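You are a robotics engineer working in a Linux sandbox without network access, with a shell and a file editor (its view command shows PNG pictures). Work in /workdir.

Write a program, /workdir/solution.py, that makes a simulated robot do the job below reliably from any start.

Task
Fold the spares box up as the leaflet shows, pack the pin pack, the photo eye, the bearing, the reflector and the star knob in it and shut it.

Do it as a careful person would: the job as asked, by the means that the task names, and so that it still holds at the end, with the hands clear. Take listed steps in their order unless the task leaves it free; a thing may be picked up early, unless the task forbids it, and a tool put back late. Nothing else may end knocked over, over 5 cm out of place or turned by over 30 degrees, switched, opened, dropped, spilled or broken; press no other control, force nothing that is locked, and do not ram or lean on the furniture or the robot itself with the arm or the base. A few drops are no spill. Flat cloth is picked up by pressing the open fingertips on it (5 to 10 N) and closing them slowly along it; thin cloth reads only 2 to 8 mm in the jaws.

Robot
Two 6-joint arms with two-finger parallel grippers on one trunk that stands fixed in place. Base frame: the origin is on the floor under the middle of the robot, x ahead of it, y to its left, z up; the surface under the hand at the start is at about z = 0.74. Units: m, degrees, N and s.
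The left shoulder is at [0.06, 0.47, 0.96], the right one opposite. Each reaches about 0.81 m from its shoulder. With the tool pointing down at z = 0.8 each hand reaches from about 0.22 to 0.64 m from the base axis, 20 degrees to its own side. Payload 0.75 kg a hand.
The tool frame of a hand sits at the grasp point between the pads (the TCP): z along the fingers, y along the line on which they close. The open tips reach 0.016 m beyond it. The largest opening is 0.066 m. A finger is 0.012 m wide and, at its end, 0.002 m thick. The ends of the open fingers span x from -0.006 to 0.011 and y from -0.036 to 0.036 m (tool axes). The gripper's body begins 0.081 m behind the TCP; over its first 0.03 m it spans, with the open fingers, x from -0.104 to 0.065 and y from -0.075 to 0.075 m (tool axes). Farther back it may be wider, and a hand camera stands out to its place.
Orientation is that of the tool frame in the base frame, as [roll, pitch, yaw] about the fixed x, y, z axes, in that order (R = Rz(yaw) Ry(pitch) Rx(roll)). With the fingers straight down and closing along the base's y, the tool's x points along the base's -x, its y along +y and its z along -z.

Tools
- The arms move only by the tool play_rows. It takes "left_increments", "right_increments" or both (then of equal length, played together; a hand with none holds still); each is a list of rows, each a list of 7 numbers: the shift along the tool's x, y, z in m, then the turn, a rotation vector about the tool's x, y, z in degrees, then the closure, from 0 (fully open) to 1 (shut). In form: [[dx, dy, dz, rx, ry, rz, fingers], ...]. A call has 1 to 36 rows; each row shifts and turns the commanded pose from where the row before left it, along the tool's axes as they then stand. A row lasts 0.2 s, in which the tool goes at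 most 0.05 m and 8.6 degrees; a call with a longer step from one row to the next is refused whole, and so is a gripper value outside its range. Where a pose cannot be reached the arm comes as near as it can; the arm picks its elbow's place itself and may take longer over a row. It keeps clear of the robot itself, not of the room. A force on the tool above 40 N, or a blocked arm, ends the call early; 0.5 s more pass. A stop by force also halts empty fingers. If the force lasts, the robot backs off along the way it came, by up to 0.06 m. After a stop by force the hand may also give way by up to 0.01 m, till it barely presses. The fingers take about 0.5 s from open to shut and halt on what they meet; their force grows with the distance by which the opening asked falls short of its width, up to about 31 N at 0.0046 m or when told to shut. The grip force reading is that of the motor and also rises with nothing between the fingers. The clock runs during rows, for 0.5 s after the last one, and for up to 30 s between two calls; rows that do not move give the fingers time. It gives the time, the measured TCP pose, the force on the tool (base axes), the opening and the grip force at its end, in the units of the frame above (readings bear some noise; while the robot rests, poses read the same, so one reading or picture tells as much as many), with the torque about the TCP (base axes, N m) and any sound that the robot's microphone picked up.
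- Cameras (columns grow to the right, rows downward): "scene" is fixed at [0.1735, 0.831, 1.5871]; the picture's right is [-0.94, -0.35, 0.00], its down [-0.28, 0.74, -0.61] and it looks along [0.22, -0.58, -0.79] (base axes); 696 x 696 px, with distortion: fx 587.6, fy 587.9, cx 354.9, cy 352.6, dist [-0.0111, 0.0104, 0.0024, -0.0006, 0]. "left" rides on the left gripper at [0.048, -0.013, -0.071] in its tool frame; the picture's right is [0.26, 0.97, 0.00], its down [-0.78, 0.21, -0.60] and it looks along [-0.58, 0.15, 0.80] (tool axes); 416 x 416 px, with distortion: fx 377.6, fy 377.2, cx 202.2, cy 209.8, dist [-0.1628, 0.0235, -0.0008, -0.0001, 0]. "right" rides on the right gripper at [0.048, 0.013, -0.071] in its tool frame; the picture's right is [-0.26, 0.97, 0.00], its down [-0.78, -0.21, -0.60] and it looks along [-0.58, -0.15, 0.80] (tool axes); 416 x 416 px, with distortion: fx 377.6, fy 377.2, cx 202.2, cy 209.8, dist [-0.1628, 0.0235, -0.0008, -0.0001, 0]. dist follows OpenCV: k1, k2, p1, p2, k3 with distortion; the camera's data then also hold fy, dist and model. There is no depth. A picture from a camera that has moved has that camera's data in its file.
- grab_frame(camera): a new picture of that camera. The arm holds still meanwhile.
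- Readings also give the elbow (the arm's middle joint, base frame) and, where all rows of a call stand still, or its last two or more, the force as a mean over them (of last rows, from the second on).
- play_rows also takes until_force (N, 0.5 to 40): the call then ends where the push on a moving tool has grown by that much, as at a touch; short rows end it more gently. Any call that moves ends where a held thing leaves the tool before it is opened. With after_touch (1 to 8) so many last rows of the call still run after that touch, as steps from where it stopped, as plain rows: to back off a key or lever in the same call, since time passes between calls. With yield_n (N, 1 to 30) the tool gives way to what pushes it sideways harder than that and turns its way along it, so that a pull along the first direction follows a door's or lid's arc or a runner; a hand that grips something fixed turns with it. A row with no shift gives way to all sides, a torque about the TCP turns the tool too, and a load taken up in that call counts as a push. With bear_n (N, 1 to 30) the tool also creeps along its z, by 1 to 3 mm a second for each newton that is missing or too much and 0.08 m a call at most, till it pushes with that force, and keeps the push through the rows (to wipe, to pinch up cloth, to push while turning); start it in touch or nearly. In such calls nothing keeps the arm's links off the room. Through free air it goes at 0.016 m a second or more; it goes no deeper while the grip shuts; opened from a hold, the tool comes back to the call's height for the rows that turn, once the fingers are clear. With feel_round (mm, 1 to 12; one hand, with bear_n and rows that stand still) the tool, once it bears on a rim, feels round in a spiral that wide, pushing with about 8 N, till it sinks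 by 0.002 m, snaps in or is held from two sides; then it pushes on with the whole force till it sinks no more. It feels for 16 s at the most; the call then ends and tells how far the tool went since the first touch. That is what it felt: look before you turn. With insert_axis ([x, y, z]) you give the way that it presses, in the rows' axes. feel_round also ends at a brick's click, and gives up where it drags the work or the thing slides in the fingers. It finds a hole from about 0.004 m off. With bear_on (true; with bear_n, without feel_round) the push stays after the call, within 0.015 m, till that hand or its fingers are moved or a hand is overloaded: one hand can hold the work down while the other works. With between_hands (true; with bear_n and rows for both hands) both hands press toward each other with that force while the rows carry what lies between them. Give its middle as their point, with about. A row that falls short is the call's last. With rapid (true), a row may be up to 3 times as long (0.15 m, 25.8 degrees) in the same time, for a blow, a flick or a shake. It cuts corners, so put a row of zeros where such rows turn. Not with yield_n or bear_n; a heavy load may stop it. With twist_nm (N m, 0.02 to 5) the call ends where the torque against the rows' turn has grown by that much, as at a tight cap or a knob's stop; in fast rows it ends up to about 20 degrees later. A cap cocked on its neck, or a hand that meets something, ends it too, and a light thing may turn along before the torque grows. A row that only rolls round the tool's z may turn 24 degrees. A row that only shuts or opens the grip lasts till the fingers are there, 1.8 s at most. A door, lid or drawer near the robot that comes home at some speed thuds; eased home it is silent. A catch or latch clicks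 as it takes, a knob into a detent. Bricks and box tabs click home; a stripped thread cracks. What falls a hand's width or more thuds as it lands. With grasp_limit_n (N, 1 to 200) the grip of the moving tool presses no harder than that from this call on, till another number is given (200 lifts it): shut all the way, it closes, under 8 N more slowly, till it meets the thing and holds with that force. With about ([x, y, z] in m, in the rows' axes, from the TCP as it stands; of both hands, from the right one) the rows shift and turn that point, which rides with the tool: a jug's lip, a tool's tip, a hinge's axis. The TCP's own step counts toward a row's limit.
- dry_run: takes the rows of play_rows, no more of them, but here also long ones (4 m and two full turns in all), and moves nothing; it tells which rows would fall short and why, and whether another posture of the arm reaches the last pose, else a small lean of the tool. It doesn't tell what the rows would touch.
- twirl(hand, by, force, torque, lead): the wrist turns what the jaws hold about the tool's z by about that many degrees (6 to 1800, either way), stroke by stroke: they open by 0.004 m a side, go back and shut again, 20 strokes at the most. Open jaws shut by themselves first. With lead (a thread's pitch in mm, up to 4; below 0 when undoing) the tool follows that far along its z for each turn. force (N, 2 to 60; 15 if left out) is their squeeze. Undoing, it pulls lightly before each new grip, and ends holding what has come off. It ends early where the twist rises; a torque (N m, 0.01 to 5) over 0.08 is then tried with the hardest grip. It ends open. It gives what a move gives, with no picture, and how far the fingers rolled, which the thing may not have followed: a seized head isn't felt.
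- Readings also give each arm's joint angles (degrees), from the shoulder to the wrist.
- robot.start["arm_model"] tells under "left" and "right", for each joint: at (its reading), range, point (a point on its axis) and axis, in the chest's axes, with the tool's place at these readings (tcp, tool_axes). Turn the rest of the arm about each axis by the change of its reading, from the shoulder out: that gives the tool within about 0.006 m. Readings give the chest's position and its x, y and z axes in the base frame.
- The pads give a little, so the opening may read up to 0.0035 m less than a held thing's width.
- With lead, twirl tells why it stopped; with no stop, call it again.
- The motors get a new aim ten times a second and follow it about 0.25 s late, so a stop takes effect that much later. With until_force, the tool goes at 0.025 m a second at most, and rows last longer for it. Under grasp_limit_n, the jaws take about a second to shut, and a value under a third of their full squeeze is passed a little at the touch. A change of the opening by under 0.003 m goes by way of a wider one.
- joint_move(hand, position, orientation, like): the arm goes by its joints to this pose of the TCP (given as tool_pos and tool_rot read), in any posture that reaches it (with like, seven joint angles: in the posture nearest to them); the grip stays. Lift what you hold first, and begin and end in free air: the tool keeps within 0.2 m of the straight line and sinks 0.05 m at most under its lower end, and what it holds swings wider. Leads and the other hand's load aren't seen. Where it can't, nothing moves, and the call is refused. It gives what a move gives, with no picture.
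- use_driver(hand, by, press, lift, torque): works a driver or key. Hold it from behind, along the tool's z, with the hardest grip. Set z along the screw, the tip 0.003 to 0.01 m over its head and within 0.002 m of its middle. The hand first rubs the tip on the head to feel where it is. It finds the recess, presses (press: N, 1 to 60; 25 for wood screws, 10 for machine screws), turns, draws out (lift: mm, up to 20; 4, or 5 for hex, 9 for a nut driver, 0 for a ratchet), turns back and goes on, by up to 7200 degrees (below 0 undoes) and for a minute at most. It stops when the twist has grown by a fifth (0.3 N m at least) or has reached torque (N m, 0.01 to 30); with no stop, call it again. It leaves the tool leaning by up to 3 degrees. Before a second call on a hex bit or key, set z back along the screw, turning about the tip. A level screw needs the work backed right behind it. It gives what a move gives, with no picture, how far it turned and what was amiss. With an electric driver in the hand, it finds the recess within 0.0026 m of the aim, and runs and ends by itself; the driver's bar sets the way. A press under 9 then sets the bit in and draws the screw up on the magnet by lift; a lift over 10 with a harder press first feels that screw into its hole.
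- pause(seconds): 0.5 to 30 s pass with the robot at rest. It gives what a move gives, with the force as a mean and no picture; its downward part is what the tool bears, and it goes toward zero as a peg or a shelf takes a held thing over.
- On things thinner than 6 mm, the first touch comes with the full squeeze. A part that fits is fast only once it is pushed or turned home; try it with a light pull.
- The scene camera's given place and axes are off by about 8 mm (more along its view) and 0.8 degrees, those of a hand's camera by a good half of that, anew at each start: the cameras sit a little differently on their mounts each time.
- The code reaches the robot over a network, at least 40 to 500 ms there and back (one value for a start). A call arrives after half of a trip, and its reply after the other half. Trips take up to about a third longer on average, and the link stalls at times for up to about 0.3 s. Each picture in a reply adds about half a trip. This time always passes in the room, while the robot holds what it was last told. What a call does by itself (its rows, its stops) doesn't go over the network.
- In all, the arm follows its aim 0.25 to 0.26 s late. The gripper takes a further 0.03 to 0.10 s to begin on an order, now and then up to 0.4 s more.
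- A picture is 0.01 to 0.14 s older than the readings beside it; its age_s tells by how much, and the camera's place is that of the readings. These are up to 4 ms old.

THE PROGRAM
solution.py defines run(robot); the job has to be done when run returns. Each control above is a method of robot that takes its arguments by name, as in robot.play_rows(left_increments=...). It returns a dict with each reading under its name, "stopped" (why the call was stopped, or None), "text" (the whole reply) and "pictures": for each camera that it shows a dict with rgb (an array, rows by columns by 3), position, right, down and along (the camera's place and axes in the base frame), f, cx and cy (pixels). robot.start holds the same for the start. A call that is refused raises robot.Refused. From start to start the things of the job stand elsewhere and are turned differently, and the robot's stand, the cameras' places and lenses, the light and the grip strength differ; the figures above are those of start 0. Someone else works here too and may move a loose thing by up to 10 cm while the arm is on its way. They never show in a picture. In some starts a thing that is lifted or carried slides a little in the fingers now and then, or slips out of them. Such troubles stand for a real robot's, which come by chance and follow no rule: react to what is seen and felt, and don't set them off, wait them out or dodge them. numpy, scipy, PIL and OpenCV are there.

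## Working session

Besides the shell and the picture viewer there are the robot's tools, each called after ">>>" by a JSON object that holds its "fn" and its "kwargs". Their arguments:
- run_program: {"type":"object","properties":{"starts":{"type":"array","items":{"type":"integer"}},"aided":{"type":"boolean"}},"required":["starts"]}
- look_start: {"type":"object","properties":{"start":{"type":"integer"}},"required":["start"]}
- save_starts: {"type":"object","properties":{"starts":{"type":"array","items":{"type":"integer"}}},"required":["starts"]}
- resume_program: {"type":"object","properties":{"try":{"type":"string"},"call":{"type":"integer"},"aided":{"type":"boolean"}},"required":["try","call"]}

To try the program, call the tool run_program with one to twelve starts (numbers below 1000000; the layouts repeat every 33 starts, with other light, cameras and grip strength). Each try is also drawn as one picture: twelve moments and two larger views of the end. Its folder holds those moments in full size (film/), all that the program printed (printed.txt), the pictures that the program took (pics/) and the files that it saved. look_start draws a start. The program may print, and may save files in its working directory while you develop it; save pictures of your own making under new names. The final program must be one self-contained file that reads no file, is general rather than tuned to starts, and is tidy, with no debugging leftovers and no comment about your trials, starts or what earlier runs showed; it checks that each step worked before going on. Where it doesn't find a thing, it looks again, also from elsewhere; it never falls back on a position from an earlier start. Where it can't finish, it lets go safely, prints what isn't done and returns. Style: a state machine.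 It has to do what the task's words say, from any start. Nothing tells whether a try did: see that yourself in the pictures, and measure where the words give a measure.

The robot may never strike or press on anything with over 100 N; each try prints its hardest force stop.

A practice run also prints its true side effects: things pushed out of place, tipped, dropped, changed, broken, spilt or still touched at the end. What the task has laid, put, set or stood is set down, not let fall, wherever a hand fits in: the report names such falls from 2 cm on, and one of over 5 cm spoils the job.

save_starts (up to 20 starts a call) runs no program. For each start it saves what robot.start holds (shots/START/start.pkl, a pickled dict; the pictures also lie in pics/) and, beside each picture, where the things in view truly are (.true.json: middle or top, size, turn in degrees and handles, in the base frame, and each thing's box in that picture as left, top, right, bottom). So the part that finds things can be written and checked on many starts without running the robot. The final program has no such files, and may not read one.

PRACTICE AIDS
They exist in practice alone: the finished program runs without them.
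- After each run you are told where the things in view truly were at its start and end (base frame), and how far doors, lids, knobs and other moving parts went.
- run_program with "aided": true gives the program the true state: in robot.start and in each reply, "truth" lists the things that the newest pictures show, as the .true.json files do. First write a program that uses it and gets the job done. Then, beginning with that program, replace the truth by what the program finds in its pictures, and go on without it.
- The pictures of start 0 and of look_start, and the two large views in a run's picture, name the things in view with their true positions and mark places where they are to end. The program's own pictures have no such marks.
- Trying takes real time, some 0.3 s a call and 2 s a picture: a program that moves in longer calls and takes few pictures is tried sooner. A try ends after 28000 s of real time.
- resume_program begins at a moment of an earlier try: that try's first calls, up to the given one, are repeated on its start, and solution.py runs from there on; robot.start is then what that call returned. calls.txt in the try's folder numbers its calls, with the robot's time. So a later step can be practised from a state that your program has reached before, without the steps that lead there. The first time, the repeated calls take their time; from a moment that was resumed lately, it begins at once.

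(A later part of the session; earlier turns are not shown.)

```bash
cd /workdir; for s in 40 41; do echo == $s; cut -c1-170 runs/067_start$s/log.txt | grep -v knack | tail -n 75; done
```

```text
== 40
  #165 look l+s 463/195 err[ 3.2 -0.1] 0.2 front=113(1) ->side+=22
  WRONG front 113->1
 #165 work side+ 22 along0 pitch0 at [518.8 336.1] 26
  #167 look l 75/24 err[1.  0.4] 0.3 front=113(1) 
  WRONG front 113->1
   MSG#172 stopped in row 3 (left hand): the held thing left the tool; the commanded pose is now the measured one
  #176 look l+s 421/161 err[ 3.6 -0.3] 0.5 front=112(1) ->side+=39
  WRONG front 112->1
 #176 work side+ 39 along0 pitch0 at [503.4 334.3] 25
  #178 look l 76/22 err[ 3.8 -0.2] 0.6 front=112(1) inner=11(-0) 
  WRONG front 112->1
  #185 look l+s 427/134 err[3.7 0.3] -0.2 front=109(0) inner=9(-0) ->side+=68
  WRONG front 109->0
 #185 work side+ 68 along0 pitch0 at [499.3 332.7] 24
  #187 look l 63/15 err[ 2.4 -0.1] 0.1 front=109(0) inner=9(-0) 
  WRONG front 109->0
  #196 look l+s 452/102 err[ 4.2 -0.9] 0.1 front=108(0) inner=8(-0) ->side+=84 ->front ear+=-8 ->back ear+=-10
  WRONG front 108->0
 #196 work side+ 84 along0 pitch0 at [492.8 331.9] 24
  #198 look l 49/28 err[ 3.7 -1. ] 0.3 front=107(0) inner=8(-0) side+=84(87) 
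  WRONG front 107->0
   MSG#201 stopped in row 28 (left hand): the held thing left the tool; the commanded pose is now the measured one
  #208 look l+s 441/117 err[ 3.8 -0.7] -0.1 front=107(1) inner=9(-0) side+=87(90) front ear+=-14(-24) ->side+=87 ->front ear+=-14 ->back ear+=-26
  WRONG front 107->1
#208 t=445 [741s cpu 39] clear_stand
 #208 take pin pack [355.9  53. ] right [66. 15.  0.]
   spot pin pack r True [375.4  94.2] err [5.6 6.8] 0 z11 tilt0
 #211 take pin pack [375.4  94.2] right [66. 24.  0.]
   spot pin pack r True [380.1 104.2] err [ 1.9 -3.2] 0 z11 tilt0
 #222 take bearing [473.6  -0.8] right [48.6 15.   0. ]
   spot bearing r True [475.   -0.3] err [ 1.  -1.7]  z8 tilt0
 #233 take star knob [444.9 -78.8] right [45.5 15.   0. ]
   spot star knob r True [446.2 -77.4] err [ 0.8 -2.6]  z12 tilt0
#244 t=522 [826s cpu 42] fold_front_ears
 #244 take photo eye [ 532.8 -134.3] right [341.  15.   0.]
   spot photo eye r True [ 533.  -132.8] err [-3.  -1.2] -1 z10 tilt0
 #255 carry from [484.3 330.7] 23 to [390.    0.3]
  #258 poor fit 85/83
  #259 look l+s 448/155 err[ 3.7 -0.8] -0.2 front=108(1) 
  WRONG front 108->1
  #265 look l+s 438/138 err[ 2.9 -2.6] 0.3 front=109(1) 
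  WRONG front 109->1
  #268 look l+s 470/95 err[ 2.3 -1.7] 0.2 front=109(1) 
  WRONG front 109->1
 #270 turn_ear front ear- (-10, -10) 1.5
  #272 poor fit 0.0/0.0
  #273 look r+s 321/62 err[ 2.  -1.3] 0.3 front=108(1) inner=29(-0) 
  WRONG front 108->1
  WRONG inner 29->-0
  #281 look r+s 633/148 err[ 2.4 -0.4] -0.5 inner=23(-0) ->front ear-=84
  WRONG inner 23->-0
 #281 turn_ear front ear+ (0, 10) 1.5
  #283 look r 137/53 err[ 1.2 -1.6] -0.9 front=-10(0) inner=23(-0) 
  WRONG inner 23->-0
  #291 look r+s 653/128 err[ 2.8 -0.4] -0.5 front=-10(0) inner=22(-0) ->front ear+=86
  WRONG inner 22->-0
#292 t=639 [984s cpu 52] lift_front
#292 t=639 [984s cpu 52] roll_front
  #296 look l+s 547/91 err[ 2.7 -2.8] -0.6 front=-9(0) 
 #298 roll
  #300 poor fit 44/54
  #301 look r+s 439/109 err[2.3 0.1] -0.6 front=-9(0) inner=19(-0) 
  WRONG inner 19->-0
  #318 look r+s 645/93 err[ 2.5 -2.3] -0.5 top=-8(-0) ->front=2 ->top=-8 ->inner=7
 #318 roll
  #320 look r 84/15 err[ 2.2 -0.3] -0.8 top=-8(-0) inner=7(-0) 
  #337 look r+s 647/98 err[ 2.9 -2.7] -0.5 top=-7(-0) ->front=1 ->top=-7 ->inner=7
 #337 roll
  #339 look r 89/16 err[2.5 0.2] -0.8 top=-8(-0) inner=7(-0) 
  #356 look r+s 634/93 err[ 2.6 -1.2] -0.4 top=-1(13) ->front=3 ->top=-1 ->inner=12
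 #356 roll
  #358 look r 53/20 err[ 2.  -0.3] -0.6 top=-0(13) inner=12(0) 
  #375 look r+s 538/48 err[ 1.  -2.2] 0.0 front ear+=84(90) side-=86(90) front ear-=83(90) ->front=90 ->top=80 ->inner=99
#375 Not done: rolling the front wall in, folding in the back ears, creasing the wings and the flap, raising the ba
END #381 t=839 real 1293s cpu 63s roll_front {'survey': 1, 'calibrate': 2, 'make_room': 2, 'fold_sides': 17, 'clear_stand': 5, 'fold_front_ears': 5, 'lift_front': 1, 'rol
== 41
   spot bearing r True [ 473.5 -233.6] err [ 2.5 -6.4]  z8 tilt0
  #593 look r+s 395/112 err[ 3.9 -7.5] -0.4 front=79(89) top=67(81) back ear+=99(95) side-=87(91) back ear-=10(100) 
  WRONG back ear- 10->100
  #600 look r 113/16 err[ 4.6 -5.9] -1.3 top=67(80) back ear+=99(95) side-=87(91) back ear-=10(100) 
  WRONG back ear- 10->100
   spot bearing r True [426.  -29.1] err [ 6.  -5.9]  z11 tilt0
 #600 stow reflector [556. 312.] left [-17.7  15.    0. ] -90 5
 #600 take reflector [556. 312.] left [-17.7  15.    0. ]
   spot reflector l True [560.1 312.2] err [ 8.9 -5.2] -1 z8 tilt0
  #610 look l+s 348/91 err[ 4.1 -7.7] -0.9 top=66(80) back ear-=10(100) 
  WRONG back ear- 10->100
  #617 look l 99/31 err[ 3.2 -8.2] -0.8 top=66(81) back ear-=10(100) wing-=128(93) 
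  WRONG back ear- 10->100
  WRONG wing- 128->93
   spot reflector l True [430.2  31.7] err [ 4.8 -6.7] 0 z11 tilt0
 #617 stow star knob [ 388. -304.] right [56.8 15.   0. ] 90 15
 #617 take star knob [ 388. -304.] right [56.8 15.   0. ]
   spot star knob r True [ 385.  -302.7] err [ 3.  -7.3]  z12 tilt0
  #627 look r+s 249/76 err[ 3.8 -6.7] -1.0 top=66(81) side-=87(91) back ear-=10(100) 
  WRONG back ear- 10->100
  #634 poor fit 44/92
  #635 look r+s 307/182 err[ 4.  -6.6] -1.0 front=70(89) top=66(81) side-=87(91) back ear-=10(100) 
  WRONG front 70->89
  WRONG back ear- 10->100
   spot star knob r True [381.5  33.1] err [ 6.5 -6.1]  z15 tilt0
#635 packing the parts: there is no way to move the pin pack
#635 t=1362 [1977s cpu 100] recover
  #639 look s 416/109 err[ 4.1 -6.7] -1.0 front=73(89) top=67(81) wing-=131(93) 
  WRONG front 73->89
  WRONG wing- 131->93
#639 t=1374 [1990s cpu 102] pack
#639 packing the parts: there is no way to move the pin pack
#639 t=1374 [1991s cpu 103] recover
  #640 look s 412/113 err[ 4.1 -6.4] -1.0 front=74(89) top=67(81) wing-=132(93) 
  WRONG front 74->89
  WRONG wing- 132->93
#640 t=1374 [1996s cpu 104] pack
 #640 stow pin pack [318.5 -27.9] left [274.1  15.    0. ] -90 15
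 #640 take pin pack [318.5 -27.9] left [274.1  15.    0. ]
   spot pin pack l True [332.5  -2. ] err [ 3.5 -7. ] 0 z14 tilt0
#642 t=1385 [2004s cpu 105] shut
 #642 lean_lid
  #646 look r+s 416/119 err[ 4.1 -6.7] -1.0 top=67(81) side-=87(91) front ear-=-50(90) back ear-=10(100) 
  WRONG front ear- -50->90
  WRONG back ear- 10->100
   insist left [1.6 0.5 1.2] [ 5.7 -7.7 -7.2]
 #651 tuck
  #654 look r+s 173/70 err[ 3.9 -7.9] -0.8 top=67(81) back ear+=93(99) side-=87(91) back ear-=10(100) wing-=134(93) ->back=91 ->lid=50
  WRONG back ear- 10->100
  WRONG wing- 134->93
   insist right [-0.   0.9  1.4] [-1.7 -1.7  1.2]
   insist right [ 2.9 -3.   1.3] [ 0.2  3.3 -2.4]
  #669 look r+s 159/124 err[ 3.6 -5.6] -0.0 top=68(81) flap=37(24) front ear-=-50(90) wing-=133(92) ->back=83 ->lid=64 ->flap=37
  WRONG front ear- -50->90
  WRONG wing- 133->92
 #669 lean_lid
  #672 poor fit 166/267
#672 shutting the lid: the box is not as it was
#672 t=1477 [2154s cpu 112] recover
  #676 poor fit 140/269
  #676 poor fit 217/256
  #676 poor fit 68/336
  #676 look s 217/256 err[ 10.8 -14.7] 90.0 top=67(81) 
#676 t=1487 [2166s cpu 115] shut
 #676 carry from [380.2   7.7] -89 to [388.   2.]
  #678 poor fit 20/25
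  #679 poor fit 81/217
#679 shutting the lid: the box is not as it was
#679 t=1498 [2181s cpu 118] recover
  #683 poor fit 215/256
  #683 poor fit 126/211
  #683 poor fit 165/228
  #683 look s 215/256 err[ 11.1 -14.8] 90.0  
#683 Not done: shutting the lid.
END #683 t=1507 real 2193s cpu 121s shut {'survey': 1, 'calibrate': 2, 'make_room': 1, 'fold_sides': 17, 'clear_stand': 4, 'fold_front_ears': 6, 'lift_front': 2, 'roll_fr
```

```bash
cd /workdir; cut -c1-170 runs/067_start40/log.txt | grep -v knack | head -n 70; cat lib/c_see.py
```

```text
#0 t=0 [0s cpu 0] survey
  #3 look s 554/38 err[ 9.2 -8.8] 0.3  
#3 t=8 [16s cpu 3] calibrate
  #5 look l 171/5 err[ 3.1 -5.7] 0.1  
  #7 look l 204/7 err[ 4.1 -3.7] 0.1  
  #9 look l 218/32 err[ 3.1 -4.9] 0.1  
  #12 look r 273/41 err[ 4.1 -2.2] 0.0  
  #14 look r 241/49 err[ 4.2 -1.6] 0.1  
  #16 look r 486/90 err[ 4.1 -1.4] 0.1  
  #18 look s 555/37 err[ 3.9 -1.1] 0.1  
#18 t=51 [78s cpu 6] make_room
 #18 take reflector [549.8 104.6] left [338.  15.   0.]
   spot reflector l True [550.4 104.4] err [1.6 0.6] -2 z8 tilt0
#29 t=75 [116s cpu 6] fold_sides
 #29 work side- 0 along0 pitch0 at [459.1 307.1] 20
  #31 look l 161/15 err[ 1.6 -0.5] 0.4  
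  #33 look l 117/1 err[1.8 0.6] 0.3  
  #43 look l+s 626/58 err[ 3.5 -1.2] -0.1  ->side-=10
 #43 work side- 10 along0 pitch0 at [464.5 307.2] 20
  #45 look l 115/14 err[ 2.5 -0.4] 0.0  
   MSG#50 stopped in row 3 (left hand): the held thing left the tool; the commanded pose is now the measured one
  #54 look l+s 582/51 err[ 4.6 -1.5] 0.0  ->side-=28
 #54 work side- 28 along0 pitch0 at [475.4 311.5] 20
  #56 look l 160/3 err[ 3.9 -1. ] 0.1  
  #64 look l+s 552/42 err[ 4.5 -1. ] 0.2  ->side-=54
 #64 work side- 54 along0 pitch0 at [474.5 312. ] 20
  #66 look l 152/12 err[ 4.4 -0.8] 0.1  
  #73 look l+s 544/46 err[ 3.9 -1.1] -0.7  ->side-=69
 #73 work side- 69 along0 pitch0 at [474.1 312.1] 20
  #75 look l 158/11 err[ 4.2 -0.7] -0.8  
  #84 look l+s 506/45 err[ 3.7 -1. ] -0.4  ->side-=81 ->front ear-=1 ->back ear-=0
 #84 work side- 81 along0 pitch0 at [474.3 312. ] 19
  #86 look l 155/12 err[ 3.4 -0.9] -0.4  
   MSG#89 stopped in row 28 (left hand): the held thing left the tool; the commanded pose is now the measured one
   MSG#92 stopped in row 1 (left hand): the force on the tool passed its limit at 46 N (the readings are from after the stop); the commanded
  #96 look l+s 521/63 err[ 3.8 -1.3] -0.6 back ear-=-10(-0) ->side-=83 ->front ear-=0 ->back ear-=-10
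 #96 work side- 83 along0 pitch0 at [502.2 324.3] 23
  #98 look l 153/15 err[ 4.2 -0.9] -0.8 back ear-=-10(-0) 
   MSG#101 stopped in row 27 (left hand): the force on the tool passed its limit at 40 N (the readings are from after the stop); the commande
  #105 look l+s 499/51 err[ 4.3 -1.4] 0.3  ->side-=81 ->front ear-=-2 ->back ear-=0
 #105 work side- 81 along0 pitch0 at [507.7 326.4] 23
  #107 look l 156/13 err[ 4.3 -1. ] 0.3  
   MSG#110 stopped in row 29 (left hand): the force on the tool passed its limit at 40 N (the readings are from after the stop); the commande
  #114 look l+s 549/90 err[ 4.4 -1.2] 0.0  ->side-=83 ->front ear-=-4 ->back ear-=-6
 #114 work side- 83 along0 pitch0 at [527.6 337.2] 25
  #116 look l 153/17 err[ 5.  -0.8] -0.1  
   MSG#119 stopped in row 28 (left hand): the held thing left the tool; the commanded pose is now the measured one
  #126 look l+s 512/63 err[ 4.6 -1.3] -0.6  ->side-=82 ->front ear-=-6 ->back ear-=-7
 #126 work side- 82 along0 pitch-10 at [539.4 342.3] 27
  #128 look l 161/16 err[ 4.8 -1. ] -0.6  
  #137 look l+s 573/101 err[ 4.1 -0.9] -0.5 side-=86(90) ->side-=86 ->front ear-=-20 ->back ear-=-23
 #137 work side+ 0 along30 pitch0 at [540.9 341.9] 27
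  #139 look l 150/25 err[1.  0.9] -0.5 side-=86(90) 
  #141 look l 133/5 err[0.1 1.9] -0.5 side-=86(90) 
  #154 look l+s 623/90 err[ 4.1 -0.6] -0.5  ->side+=10
 #154 work side+ 10 along30 pitch0 at [536.9 340.6] 26
  #156 look l 92/11 err[1.4 0.4] -0.3 front=120(0) 
  WRONG front 120->0
   MSG#161 stopped in row 3 (left hand): the held thing left the tool; the commanded pose is now the measured one
  #165 look l+s 463/195 err[ 3.2 -0.1] 0.2 front=113(1) ->side+=22
  WRONG front 113->1
 #165 work side+ 22 along0 pitch0 at [518.8 336.1] 26
  #167 look l 75/24 err[1.  0.4] 0.3 front=113(1) 
  WRONG front 113->1
   MSG#172 stopped in row 3 (left hand): the held thing left the tool; the commanded pose is now the measured one
  #176 look l+s 421/161 err[ 3.6 -0.3] 0.5 front=112(1) ->side+=39
  WRONG front 112->1
 #176 work side+ 39 along0 pitch0 at [503.4 334.3] 25
  #178 look l 76/22 err[ 3.8 -0.2] 0.6 front=112(1) inner=11(-0) 


# ---------------------------------------------------------------- pictures

def sample(image, uv):
    uv = np.asarray(uv, np.float32)
    flat = uv.reshape(len(uv), -1, 2)
    return cv2.remap(image, flat[..., 0], flat[..., 1], cv2.INTER_LINEAR, borderMode=cv2.BORDER_REPLICATE).reshape(
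        uv.shape[:-1] + image.shape[2:])


def disc(radius):
    return cv2.getStructuringElement(cv2.MORPH_ELLIPSE, (2 * radius + 1,) * 2)


class View:
    """A picture freed of distortion, with its camera's place p and axes R (columns: right, down, along)."""

    def __init__(self, camera, picture):
        self.camera = camera
        self.focal = vec(picture['f'], picture.get('fy', picture['f']))
        self.centre = vec(picture['cx'], picture['cy'])
        K = np.array([[self.focal[0], 0, self.centre[0]], [0, self.focal[1], self.centre[1]], [0, 0, 1]])
        self.rgb = cv2.undistort(np.ascontiguousarray(picture['rgb']), K, np.array(picture.get('dist', [0] * 5), float))
        self.size = len(self.rgb)
        u, _, vt = np.linalg.svd(np.array([picture['right'], picture['down'], picture['along']]).T)
        self.p, self.R = from_metres(picture['position']), u @ vt
        self.soft = cv2.GaussianBlur(self.rgb.astype(np.float32), (0, 0), 0.7)
        red, blue = self.soft[..., 0], self.soft[..., 2]
        self.tan = (red - blue) / (red + blue + 120)
        self.shade = -0.15 * np.log(red + 10)
        dark = ((self.soft.max(2) < 75) & (self.tan < 0.08)).astype(np.uint8)
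        thick = 2 if camera == 'scene' else 5
        self.hidden = cv2.dilate(cv2.morphologyEx(dark, cv2.MORPH_OPEN, disc(thick)), disc(thick)).astype(np.float32)
        self.arms = np.zeros_like(self.hidden)

    def project(self, points):
        local = (np.asarray(points) - self.p) @ self.R
        return local[..., :2] / np.maximum(local[..., 2:], 1) * self.focal + self.centre

    def rays(self, uv):
        plane = (np.asarray(uv, float) - self.centre) / self.focal
        return np.concatenate([plane, np.ones_like(plane[..., :1])], -1) @ self.R.T

    def at_height(self, uv, z):
        rays = self.rays(uv)
        return self.p + rays * ((z - self.p[2]) / rays[..., 2:])

    def inside(self, uv, margin=0):
        return np.all((uv > margin) & (uv < self.size - 1 - margin), -1)


# ---------------------------------------------------------------- fitting the box to pictures

TABS = [[(s * 32, -178.5), (s * 61.5, -178.5), (s * 64, -175), (s * 30, -175)][::s] for s in (1, -1)]
SLOTS = [[(s * 29, -75.3), (s * 29, -71.3), (s * 64.7, -71.3), (s * 64.7, -75.3)][::s] for s in (1, -1)]
SHEETS = [(name, PANELS[name][3]) for name in NAMES] + [('inner', tab) for tab in TABS]


def sides_of(outline):
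    """Starting corners, directions, lengths and outward normals of an anticlockwise outline."""
    corners = np.array(outline, float)
    along = np.roll(corners, -1, 0) - corners
    length = np.linalg.norm(along, axis=1)
    along /= length[:, None]
    return corners, along, length, along[:, ::-1] * (1, -1)


def within(outline, xy, margin=0.0):
    corners, _, _, out = sides_of(outline)
    return np.all(xy @ out.T - (corners * out).sum(1) < margin, -1)


def rim_points(spacing=3.0):
    """Points along all panel borders in the flat blank: panel, place, outward normal and whether it is a cut edge."""
    rows = []
    for name, outline in SHEETS + [('base', slot) for slot in SLOTS]:
        for corner, along, length, out in zip(*sides_of(outline)):
            count = int((length - 2) / spacing + 1)
            for t in (np.arange(count) + 0.5) / count * (length - 2) + 1:
                rows.append((NAMES.index(name), *(corner + t * along), *out))
    rows = np.array(rows)
    beyond = rows[:, 1:3] + 0.5 * rows[:, 3:5]
    joined = np.any([within(outline, beyond) for _, outline in SHEETS], 0)
    cut = ~joined | np.any([within(slot[::-1], beyond) for slot in SLOTS], 0)
    return rows[:, 0].astype(int), np.c_[rows[:, 1:3], 0 * cut], np.c_[rows[:, 3:5], 0 * cut], cut


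RIM_PANEL, RIM_POINT, RIM_OUT, RIM_CUT = rim_points()
CARRIES = np.array([[crease in carried_by(name) for crease in CREASES] for name in NAMES])


def card_depth(frames, view, uv):
    """How far along each pixel's ray the first card face lies, and that face's panel (-1 for none)."""
    rays = view.rays(uv)
    depth, panel = np.full(len(uv), np.inf), np.full(len(uv), -1)
    for name, outline in SHEETS:
        R, t = frames[name]
        eye, way = (view.p - t) @ R, rays @ R
        reach = (np.sign(eye[2]) * CARD / 2 - eye[2]) / (way[:, 2] + 1e-9)
        xy = eye[:2] + way[:, :2] * reach[:, None]
        hit = (reach > 0) & (reach < depth) & within(outline, xy, 0.01)
        if name == 'base':
            hit &= ~np.any([within(slot[::-1], xy) for slot in SLOTS], 0)
        depth[hit], panel[hit] = reach[hit], NAMES.index(name)
    return depth, panel


def silhouette(box, view):
    """The pixels that the box covers."""
    uv = np.stack(np.meshgrid(*[np.arange(0, view.size, 4)] * 2), -1)
    covered = card_depth(box.frames(), view, uv.reshape(-1, 2) + 1.5)[1].reshape(uv.shape[:2]) >= 0
    return cv2.resize(covered.astype(np.float32), view.hidden.shape, interpolation=cv2.INTER_NEAREST)


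Rim = namedtuple('Rim', 'points uv across panel shaded')


def visible_rim(box, view):
    """The border points that this view should show: place, pixel, outward pixel normal and panel.

    Most are where tan card ends. At the shaded ones a steep, dark panel ends before level, bright card.
    """
    frames = box.frames()
    turns, shifts = (np.array([frames[name][k] for name in NAMES]) for k in (0, 1))
    R, t = turns[RIM_PANEL], shifts[RIM_PANEL]
    middle, out, normal = t + np.einsum('nij,nj->ni', R, RIM_POINT), np.einsum('nij,nj->ni', R, RIM_OUT), R[:, :, 2]
    face = normal * np.sign(((view.p - middle) * normal).sum(1))[:, None]
    points = middle + face * CARD / 2
    uv = view.project(points)
    depth = (points - view.p) @ view.R[:, 2]
    along = view.project(points + np.cross(normal, out)) - uv
    across = along[:, ::-1] * (1, -1) / (np.linalg.norm(along, axis=1)[:, None] + 1e-9)
    spread = ((view.project(points + out) - uv) * across).sum(1)
    across *= np.sign(spread)[:, None]
    edge_width = ((view.project(points - face * CARD) - uv) * across).sum(1)
    keep = view.inside(uv, 3) & (depth > 30) & (np.abs(spread) > 0.08)
    points, uv, across, panel, depth, face, edge_width, cut = (
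        values[keep] for values in (points, uv, across, RIM_PANEL, depth, face, edge_width, RIM_CUT))
    seen = (card_depth(frames, view, uv - 0.5 * across)[1] == panel) & (card_depth(frames, view, uv - 2.5 * across)[1] >= 0)
    behind, backdrop = card_depth(frames, view, uv + (1.5 + np.maximum(edge_width, 0))[:, None] * across)
    clear = np.isinf(behind) & np.isinf(card_depth(frames, view, uv + 0.5 * across)[0])
    shaded = (backdrop >= 0) & (behind > depth + 6) & (face[:, 2] < 0.4) & (np.abs(turns[backdrop, 2, 2]) > 0.8)
    points[shaded & (edge_width > 0)] -= CARD * face[shaded & (edge_width > 0)]
    keep = seen & (clear | shaded | (cut & (edge_width > 1.5) & (behind > depth + 1.5)))
    return Rim(points[keep], view.project(points[keep]), across[keep], panel[keep], shaded[keep])


def find_borders(view, rim, reach):
    """For each expected border the offset at which the card really ends; also whether it was found or is hidden."""
    uv, reach = rim.uv, np.broadcast_to(reach, len(rim.uv))[:, None]
    steps = np.arange(-np.ceil(reach.max()) - 1.5, reach.max() + 1.6, 0.5)
    line = uv[:, None] + steps[:, None] * rim.across[:, None]
    level = np.where(rim.shaded[:, None], sample(view.shade, line), sample(view.tan, line))
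    drop = level[:, :-4] - level[:, 4:]
    steps, line = steps[2:-2], line[:, 2:-2]
    peak = (drop[:, 1:-1] >= drop[:, :-2]) & (drop[:, 1:-1] > drop[:, 2:]) & (drop[:, 1:-1] > 0.035)
    peak &= (sample(view.hidden, line[:, 1:-1]) < 0.5) & view.inside(line[:, 1:-1], 2) & (np.abs(steps[1:-1]) <= reach)
    score = peak * np.minimum(drop[:, 1:-1], 0.1) * np.exp(-(steps[1:-1] / reach) ** 2 * 2)
    best = score.argmax(1) + 1
    a, b, c = (drop[np.arange(len(uv)), best + k] for k in (-1, 0, 1))
    offset = steps[best] + 0.25 * (a - c) / np.minimum(a - 2 * b + c, -1e-6)
    return offset, score.max(1) > 0, sample(view.hidden, uv) > 0.5


def pixel_slopes(view, points, across):
    """Pixels along each normal for one millimetre of each point's shift."""
    local = (points - view.p) @ view.R
    weighted = across * view.focal
    return np.c_[weighted, -(weighted * local[:, :2]).sum(1) / local[:, 2]] / local[:, 2:] @ view.R.T


def rigid_columns(slopes, points, pivot):
    return np.c_[slopes, np.radians(np.cross(points - pivot, slopes))]


def box_cloud(box):
    """Points along all the borders of the box's panels and across the lid."""
    frames = box.frames()
    R, t = (np.array([frames[name][k] for name in NAMES])[RIM_PANEL[::4]] for k in (0, 1))
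    lid = np.array(list(product(range(-60, 61, 20), range(140, 261, 20), [0]))) @ frames['lid'][0].T + frames['lid'][1]
    return np.r_[t + np.einsum('nij,nj->ni', R, RIM_POINT[::4]), lid]


def hull_of(points):
    return cv2.convexHull(points[:, :2].astype(np.float32))[:, 0].astype(float)


def outside(hull, points):
    """How far points lie outside an anticlockwise convex outline, seen from above."""
    corners, _, _, out = sides_of(hull)
    return (points[..., :2] @ out.T - (corners * out).sum(1)).max(-1)
```

```bash
cd /workdir; cat lib/d_est.py lib/g_find.py; cat tmp/ov.py tmp/lg.py
```

```text
# ---------------------------------------------------------------- what is known of the arms, the cameras and the box

OFFSET = {'left': slice(0, 6), 'right': slice(18, 24)}
PLAY = {'left': slice(6, 12), 'right': slice(24, 30)}
MOUNT = {'left': slice(12, 18), 'right': slice(30, 36), 'scene': slice(36, 42)}
STAND, FOLDS = slice(42, 48), slice(48, 62)
OFFSET_SPREAD, PLAY_SPREAD = vec(0.8, 0.4, 0.5, 2.5, 1.5, 2), vec(0.08, 0.08, 0.1, 0.25, 0.25, 0.2)


def read_pose(readings, hand):
    R = Rotation.from_euler('xyz', readings[hand + '_tool_rot'], degrees=True).as_matrix()
    return from_metres(readings[hand + '_tool_pos']) + TIP_BEYOND_TCP * R[:, 2], R


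class Belief:
    """A Kalman filter over the joints' offsets and play, the cameras' mounts, the box's place and its creases."""

    def __init__(self, start):
        arm = np.r_[OFFSET_SPREAD, PLAY_SPREAD, 4, 4, 4, 0.4, 0.4, 0.4]
        self.x = np.zeros(FOLDS.stop)
        self.P = np.diag(np.r_[arm, arm, 7, 7, 9, 0.7, 0.7, 0.7, 10, 10, 0.1, 0.05, 0.05, 3, np.full(len(CREASES), 0.2)] ** 2)
        self.matched = self.missed = np.zeros(len(NAMES))
        self.seat = {}
        for hand in HANDS:
            p, R = read_pose(start, hand)
            view = View(hand, start['pictures'][hand])
            self.seat[hand] = (view.p - p) @ R, R.T @ view.R

    def copy(self):
        twin = copy.copy(self)
        twin.x, twin.P = self.x.copy(), self.P.copy()
        return twin

    @property
    def box(self):
        stand = self.x[STAND]
        return Box(stand[:3], rot(stand[3:] * (1, 1, 0)) @ rot(stand[5] * Z), dict(zip(CREASES, self.x[FOLDS])))

    def offsets(self, hand):
        return self.x[OFFSET[hand]] + self.x[PLAY[hand]]

    def reset(self, where, mean, spread):
        self.x[where] = mean
        self.P[where, :] = self.P[:, where] = 0
        index = np.arange(len(self.x))[where]
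        self.P[index, index] = np.square(spread)

    def expect_box(self, p=None, yaw=None, shift=5.0, turn=2.0, tilt=0.3):
        """The box may have moved: take it to stand about here, on the table."""
        p = self.box.p if p is None else p
        yaw = self.x[STAND][5] if yaw is None else yaw
        self.reset(STAND, [p[0], p[1], 0, 0, 0, yaw], [shift, shift, 0.1 + tilt, tilt, tilt, turn])

    def expect_fold(self, name, angle=None, spread=5.0):
        index = FOLDS.start + CREASES.index(name)
        self.reset(index, self.x[index] if angle is None else angle, spread)

    def loosen_folds(self, spread):
        """Creases that have been bent creep a little."""
        index = FOLDS.start + np.flatnonzero(np.abs(self.x[FOLDS]) > 3)
        self.P[index, index] += spread ** 2

    def agreement(self, crease=None):
        """The share of the expected borders that the last fit found, of the whole box or beyond a crease."""
        panels = slice(None) if crease is None else CARRIES[:, CREASES.index(crease)]
        return self.matched[panels].sum() / (self.matched[panels].sum() + self.missed[panels].sum() + 5)

    @property
    def merit(self):
        return self.matched.sum() - self.missed.sum()

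    def adopt(self, view):
        """Notes the joint readings behind a new picture."""
        view.given = view.p, view.R
        if view.camera in HANDS:
            at, axes = self.seat[view.camera]
            R = view.R @ axes.T
            view.joints = inverse(view.camera, view.p - R @ at, R)
            self.reset(PLAY[view.camera], 0, PLAY_SPREAD)
        self.place(view)
        return view

    def place(self, view):
        """Puts a view's camera where it is believed to have been."""
        mount = self.x[MOUNT[view.camera]]
        if view.camera == 'scene':
            view.p, view.R = view.given[0] + mount[:3], rot(mount[3:]) @ view.given[1]
        else:
            at, axes = self.seat[view.camera]
            view.chain = chain(view.camera, view.joints + self.offsets(view.camera))
            p, R = view.chain[2:]
            view.p, view.R = p + R @ (at + mount[:3]), R @ rot(mount[3:]) @ axes

    def camera_columns(self, view, points, slopes, on_hand=False):
        """How the state moves fixed points (or points that ride on the hand) across a picture."""
        J = np.zeros((len(points), len(self.x)))
        mount = -rigid_columns(slopes, points, view.p)
        if view.camera in HANDS:
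            pivots, axes, _, R = view.chain
            mount = np.c_[mount[:, :3] @ R, mount[:, 3:] @ R]
            if not on_hand:
                turns = np.radians(np.cross(points[:, None] - pivots, slopes[:, None]))
                J[:, OFFSET[view.camera]] = J[:, PLAY[view.camera]] = -(turns * axes).sum(2)
        J[:, MOUNT[view.camera]] = mount
        return J

    def rim_columns(self, view, points, across, panel):
        box = self.box
        slopes = pixel_slopes(view, points, across)
        J = self.camera_columns(view, points, slopes)
        J[:, STAND] = rigid_columns(slopes, points, box.p)
        frames = box.frames()
        for k, name in enumerate(CREASES):
            (R, t), (_, at, out, _) = frames[name], PANELS[name]
            turn = np.radians(np.cross(points - t - R @ vec(*at, 0), slopes)) @ R @ vec(out[1], -out[0], 0)
            J[:, FOLDS.start + k] = turn * CARRIES[panel, k]
        return J

    def observe(self, J, miss, spread):
        gain = self.P @ J.T @ np.linalg.inv(J @ self.P @ J.T + np.eye(len(J)) * spread ** 2)
        self.x += gain @ miss
        self.P -= gain @ J @ self.P

    def fit_fingertips(self, view, opening):
        """Finds the camera's shift on its mount from the corners of the open fingertips, where they stand out."""
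        p, R = view.chain[2:]
        m = -MIRROR[view.camera]
        corners = np.array([p + R @ vec(7.5, side * m * (opening / 2 + 1), 0) for side in (-1, 1)])
        window = np.stack(np.meshgrid(*[np.arange(-55, 55, 0.5)] * 2), -1)
        misses = []
        for uv, way in zip(view.project(corners), (unit((0.8 * m, -0.6)), unit((-0.15 * m, -1)))):
            light = sample(view.soft.sum(2), window + uv)
            _, labels, stats, _ = cv2.connectedComponentsWithStats((light < np.percentile(light, [3, 60]).mean()).astype(np.uint8))
            if len(stats) < 2:
                return
            finger = window[labels == 1 + stats[1:, cv2.CC_STAT_AREA].argmax()]
            misses.append(finger[finger @ way > (finger @ way).max() - 0.4].mean(0))
        points, across = np.repeat(corners, 2, 0), np.tile(np.eye(2), (2, 1))
        J = self.camera_columns(view, points, pixel_slopes(view, points, across), on_hand=True)
        miss = np.ravel(misses)
        if miss @ np.linalg.solve(J @ self.P @ J.T + np.eye(4) * 6, miss) < 22:
            self.observe(J, miss, 2.0)
            self.place(view)

    def take_in(self, view, seen):
        """Takes in a rough sighting: the box as it seems to stand in this view."""
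        spots = [(x, y) for x in (-70, 70) for y in (-70, 70)]
        aim = self.box.local(view.at_height(view.centre, 0))
        points, apparent = (np.repeat([box.at(aim[0] + x, aim[1] + y) for x, y in spots], 2, 0) for box in (self.box, seen))
        across = np.tile(np.eye(2), (len(spots), 1))
        miss = ((view.project(apparent) - view.project(points)) * across).sum(1)
        self.observe(self.rim_columns(view, points, across, np.zeros(len(points), int)), miss, 14.0)
        self.place(view)

    def fit(self, views, widest=40):
        """Fits the box's borders to the views, and counts by panel the border points that match and that do not."""
        prior, weight = self.x.copy(), np.linalg.inv(self.P)
        self.matched = self.missed = np.zeros(len(NAMES))
        for limit in [r for r in (40, 30, 20, 14, 9, 6, 4) if r <= widest] + [3, 3]:
            borders = [border for view in views if (border := self.borders(view, limit))]
            if not borders:
                self.x = prior
                return self
            J, miss, reach, found, hidden, panel = map(np.concatenate, zip(*borders))
            scale, step = np.maximum(reach / 5, 0.7), np.zeros(len(prior))
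            for soften in (3, 2, 1, 1):
                w = found / (1 + ((miss - J @ step) / (soften * scale)) ** 2) / (3 * scale) ** 2
                H = J.T @ (J * w[:, None]) + weight
                step = np.linalg.solve(H, J.T @ (w * miss) - weight @ (self.x - prior))
            self.x += step
        self.P = np.linalg.inv(H)
        good = found & (np.abs(miss - J @ step) < 1.5)
        self.matched, self.missed = (np.bincount(panel[which], minlength=len(NAMES)) for which in (good, ~good & ~hidden))
        return self

    def scan(self, views, name):
        """The angle of a crease at which most borders fall near real ones, with all else as it is."""
        def merit(angle):
            total = 0
            for view in views:
                rim = visible_rim(box.but({name: angle}), view)
                if len(rim.uv):
                    reach = np.maximum(2.5 * view.focal[0] / np.linalg.norm(rim.points - view.p, axis=1), 2)
                    _, found, hidden = find_borders(view, rim, reach)
                    total += found.sum() - (~found & ~hidden).sum() / 2
            return total
        box = self.box
        for view in views:
            self.place(view)
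        return max(range(-60 if 'ear' in name else 0, 130, 5), key=merit)

    def borders(self, view, limit):
        self.place(view)
        rim = visible_rim(self.box, view)
        if len(rim.uv) == 0:
            return None
        J = self.rim_columns(view, rim.points, rim.across, rim.panel)
        reach = np.clip(2.5 * np.sqrt(((J @ self.P) * J).sum(1)), 3, limit)
        offset, found, hidden = find_borders(view, rim, reach)
        return J, offset * found, reach, found, hidden, rim.panel


# ---------------------------------------------------------------- finding things on the table

class Raster:
    """A level grid of points: rows run along x and columns along y."""

    def __init__(self, low, high, step, z=0.0):
        self.low, self.step, self.z = np.array(low[:2], float), step, z
        x, y = np.meshgrid(*[np.arange(low[k], high[k] + step / 2, step) for k in (0, 1)], indexing='ij')
        self.points = np.stack([x, y, np.full_like(x, z)], -1)

    def of(self, view, image):
        """An image as it falls on the grid; 0 outside the picture."""
        uv = view.project(self.points)
        values = sample(image, uv)
        values[~view.inside(uv, 1)] = 0
        return values

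    def shadow(self, view, solids):
        """The cells that convex solids cover as the camera sees them."""
        mask = np.zeros(self.points.shape[:2], np.uint8)
        for solid in solids:
            cells = (view.at_height(view.project(solid), self.z)[:, :2] - self.low) / self.step
            cv2.fillConvexPoly(mask, cv2.convexHull(np.round(cells[:, ::-1] * 8).astype(np.int32)), 1, cv2.LINE_8, 3)
        return mask.astype(np.float32)


def around(p, radius, step, z=0.0):
    radius = step * np.ceil(radius / step)
    return Raster(p - radius, p + radius, step, z)


def peak_of(scores, raster):
    """The highest score, and its place to a fraction of a cell."""
    i, j = np.unravel_index(scores.argmax(), scores.shape)
    p = raster.points[i, j].copy()
    if 0 < i < scores.shape[0] - 1 and 0 < j < scores.shape[1] - 1:
        for axis, (a, b, c) in enumerate((scores[i - 1:i + 2, j], scores[i, j - 1:j + 2])):
            p[axis] += raster.step * (a - c) / min(2 * (a - 2 * b + c), -1e-9)
    return float(scores[i, j]), p * (1, 1, 0)


def search_box(view, box, yaws):
    """Where the box, folded as it is, covers most card and least else in a picture: the best boxes first."""
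    area = Raster((-150, -600), (1000, 1000), 5)
    tan, seen = area.of(view, view.tan), area.of(view, 1 - view.hidden)
    middle = (np.abs(area.points[..., 0] - 430) < 200) & (np.abs(area.points[..., 1] - 200) < 450) & (seen > 0.5)
    if middle.sum() < 100:
        return []
    limit = np.percentile(tan[middle], [8, 95]).mean()
    card = (np.clip((tan - limit) / 0.03, -1, 1) * seen - 0.05 * (1 - seen)).astype(np.float32)
    found = []
    for yaw in yaws:
        frames = Box(box.p, rot(yaw * Z), box.fold).frames()
        sheets = [np.c_[outline, np.zeros(len(outline))] @ frames[name][0].T + frames[name][1] for name, outline in SHEETS]
        shape = around(box.p, 340, 5).shadow(view, sheets)
        found.append((*peak_of(cv2.filter2D(card, -1, shape, borderType=cv2.BORDER_CONSTANT), area), yaw))
    peaks = [f for k, f in enumerate(found) if f[0] >= max(found[k - 1][0], found[(k + 1) % len(found)][0])]
    return [Box(p, rot(yaw * Z), box.fold) for _, p, yaw in sorted(peaks, key=lambda f: -f[0])]


class Table:
    """The table's near edge and right end, and the leaflet that stands on it, from a scene picture."""

    def __init__(self, view):
        area = Raster((130, -520), (900, 800), 2)
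        colour = np.log(cv2.GaussianBlur(area.of(view, view.soft), (0, 0), 1.2) + 20)
        seen = cv2.erode(area.of(view, 1 + 0 * view.hidden), disc(6)) > 0.5
        x, y = area.points[:, 0, 0], area.points[0, :, 1]
        span = (y > -200) & (y < 550)
        self.near = self.edge(colour[:, span], seen[:, span], x, 320, 295)
        span = (x > self.near + 20) & (x < 650)
        self.right = self.edge(colour[span].swapaxes(0, 1), seen[span].T, y, -170, -210)
        light = colour.min(2)
        middle = np.ix_((x > 330) & (x < 520), (y > -200) & (y < 550))
        smooth = cv2.connectedComponents((cv2.morphologyEx(light, cv2.MORPH_GRADIENT, disc(2)) < 0.06).astype(np.uint8))[1]
        bare = np.isin(smooth, 1 + np.flatnonzero(np.bincount(smooth[middle].ravel())[1:] > 1000))
        white = (light > np.median(light[middle]) + 0.2) & ~bare & (x[:, None] > 470) & (y > self.right)
        _, labels, stats, _ = cv2.connectedComponentsWithStats(cv2.morphologyEx(white.astype(np.uint8), cv2.MORPH_OPEN, disc(3)))
        sheet = np.isin(labels, 1 + np.flatnonzero(stats[1:, cv2.CC_STAT_AREA] > 1200))
        sheet = cv2.morphologyEx(sheet.astype(np.uint8), cv2.MORPH_CLOSE, disc(30)) > 0
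        self.front = np.array([(x[sheet[:, j].argmax()], y[j], 0) for j in range(0, len(y), 8) if sheet[:, j].any()]).reshape(-1, 3)
        self.leaflet = np.concatenate([self.front + vec(0.3 * z, 0, z) for z in range(0, 330, 25)]
                                      + [self.front + vec(back, 0, 20) for back in range(25, 200, 25)])

    @staticmethod
    def edge(colour, seen, along, start, otherwise):
        """Going down the first axis from a start, the first line that runs right across."""
        change = np.ma.masked_array(colour[4:] - colour[:-4], np.repeat(~seen[2:-2, :, None], 3, 2))
        strength = np.linalg.norm(np.ma.median(change, axis=1).filled(0), axis=1) * (seen[2:-2].mean(1) > 0.2)
        lines = [at for k, at in enumerate(along[2:-2]) if at < start and strength[k] > 0.06
                 and strength[k] >= strength[max(0, k - 3):k + 4].max()]
        if lines:
            return max(lines)
        return min(otherwise, along[seen.mean(1) > 0.3].min() + 20)

    def margin(self, points):
        """How far points lie inside the table's edges."""
        return np.minimum(points[..., 0] - self.near, points[..., 1] - self.right)
"""ov.py [t] RUN:n,n ... overlays of refits (t: with the true folds)"""
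_a=__import__('sys').argv[1:]; __name__='x'; exec(open('/workdir/tmp/relook.py').read())
ims=[]; T=False
for a in _a:
    if a in 'tf': T=a=='t'; continue
    run,ns=a.split(':'); G=groups(log(run))
    for n in ns.split(','):
        grp=min(G,key=lambda g:abs(g[-1]['n']-int(n)))
        if T:
            for e in grp: e['belief']['x'][FOLDS]=[grp[-1]['fold'][k] for k in CREASES]; e['unsure']={}
        b,views=refit(grp); print(n,b.matched.sum(),b.missed.sum(),{k:(round(b.box.fold[k]),round(t),int(b.matched[NAMES.index(k)]),int(b.missed[NAMES.index(k)])) for k,t in grp[-1]['fold'].items() if abs(t-b.box.fold[k])>3})
        ims+=[label(overlay(b,v),n) for v in views]
sheet(ims,cols=min(3,len(ims)),size=520)
import sys,pickle,numpy as np,os,glob,builtins
os.makedirs('/tmp/g',exist_ok=True); os.chdir('/tmp/g')
src=''.join(open(f).read() for f in sorted(glob.glob('/workdir/lib/[a-w]_*.py')))
exec(compile(src,'lib','exec'))
_dev=open('/workdir/lib/x_dev.py').read(); exec(_dev[_dev.index('TN='):_dev.index('def slim')])
np.set_printoptions(precision=1,suppress=True,linewidth=200)
def log(run): return pickle.load(open(f'/workdir/runs/{run}/log.pkl','rb'))
def rgb(e): return cv2.imdecode(np.frombuffer(e['pic']['png'],np.uint8),1)
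def belief(e): return thaw(e['belief'],{})
def view(e,b=None):
    b=b or belief(e); return b.adopt(View(e['cam'],dict(e['pic'],rgb=rgb(e))))
def ck(run,n):
    st=pickle.load(open(f'/workdir/runs/{run}/ck_{n}.pkl','rb')); g=thaw(st['job'],{}); g.readings=st['readings']; return g
def sheet(ims,cols=4,size=416,name='m'):
    ims=[cv2.resize(i,(size,size),interpolation=cv2.INTER_AREA if len(i)>size else cv2.INTER_CUBIC) for i in ims]; ims+=[ims[0]*0]*(-len(ims)%cols)
    cv2.imwrite(f'/workdir/tmp/{name}.png',np.vstack([np.hstack(ims[i:i+cols]) for i in range(0,len(ims),cols)])[...,::-1])
def label(im,t): im=np.ascontiguousarray(im); cv2.putText(im,str(t),(4,int(len(im)/22)),0,len(im)/800,(255,255,0),1+len(im)//600); return im
def crop(e,r=150):
    im=rgb(e)
    if e['cam']!='scene': return im
    b=belief(e); v=view(e,b); u=np.clip(v.project(b.box.at(0,60)).astype(int),r,696-r); return v.rgb[u[1]-r:u[1]+r,u[0]-r:u[0]+r]
```

```bash
cd /workdir; cat tmp/relook.py; timeout 200 python tmp/ov.py f 067_start40:156,165,281
```

```text
"""relook.py RUN [from to]: refits the logged looks from the logged priors"""
exec(open('/workdir/tmp/lg.py').read())
import time
def groups(L):
    G=[]
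    for e in L:
        if G and G[-1][-1]['n']==e['n']-1 and e['cam']!=G[-1][-1]['cam'] and len(G[-1])<2: G[-1].append(e)
        else: G.append([e])
    return G
def conv(u):
    if OLD or not u or isinstance(next(iter(u.values()))[0],dict): return u
    r={k:[{k:a} for a in v] for k,v in u.items() if k not in('front','top') and not(k=='inner' and 'front' in u)}
    if 'front' in u: r['f']=[dict(zip(('front','top','inner'),o)) for o in ((89,80,99),(50,50,47),(51,31,69),(45,5,20),(25,3,15),(3,0,12))]
    return r
OLD=os.environ.get('OLD')
if OLD: exec(compile(''.join(open(f).read() for f in sorted(glob.glob('/workdir/lib_063/[a-w]_*.py'))),'lib','exec'))
def refit(grp,shift=5):
    g=Bench.__new__(Bench); g.belief=belief(grp[0]); g.unsure=conv(grp[0]['unsure']); views=[]
    for e in grp:
        v=view(e,g.belief); views.append(v)
        g.readings=e['last']; g.arm={h:Arm(g,h) for h in HANDS}; g.mask(v)
    g.belief.expect_box(shift=shift,turn=shift/2.5); g.belief.loosen_folds(1.0)
    b=g.best_fit(g.belief,views)
    for v in views: b.place(v)
    return b,views
def overlay(b,v,size=520):
    rim=visible_rim(b.box,v); uv=rim.uv; off,found,hid=find_borders(v,rim,3) if len(uv) else ([],[],[])
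    im=v.rgb; o=np.zeros(2)
    if v.camera=='scene': u=np.clip(v.project(b.box.at(0,60)).astype(int),150,546); o=u-150; im=im[o[1]:o[1]+300,o[0]:o[0]+300]
    k=size/len(im); im=cv2.resize(im,(size,size),interpolation=cv2.INTER_CUBIC)
    for q,d,f,h in zip(uv,off,found,hid): cv2.circle(im,tuple(((q-o+.5)*k).astype(int)),1,(0,255,0) if f and abs(d)<1.5 else (0,0,255) if h else (255,0,0),-1)
    return im
if __name__=='__main__':
  for run in sys.argv[1].split(','):
    L=log(run); lo,hi=map(int,sys.argv[2:4]) if len(sys.argv)>2 else (19,9999); ims=[]
    for grp in groups(L):
        e=grp[-1]
        if not lo<=e['n']<=hi: continue
        t=time.process_time(); b,views=refit(grp); seen={TN[k[11:]] for x in grp for k in x['truth'] if k[11:] in TN}
        bad=' '.join(f"{k}={b.box.fold[k]:.0f}({a:.0f},was {belief(grp[0]).box.fold[k]:.0f}; {b.matched[NAMES.index(k)]}/{b.missed[NAMES.index(k)]})" for k,a in e['fold'].items() if abs(a-b.box.fold[k])>5 and k in seen)
        if bad or len(sys.argv)>2: print(run[-7:],e['n'],'+'.join(x['cam'][0] for x in grp),f'{b.matched.sum()}/{b.missed.sum()} {time.process_time()-t:.1f}s',bad)
        if len(sys.argv)>4: ims+=[label(overlay(b,v),e['n']) for v in views]
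    if ims: sheet(ims,cols=min(3,len(ims)),size=520)
156 91 13 {'front': (120, 0, 19, 7)}
165 444 196 {'front': (113, 1, 2, 33), 'side+': (22, 26, 63, 0)}
281 630 150 {'front': (-10, 1, 27, 7), 'inner': (23, 0, 98, 18), 'front ear+': (-15, -24, 2, 1), 'side-': (89, 86, 62, 56)}
```

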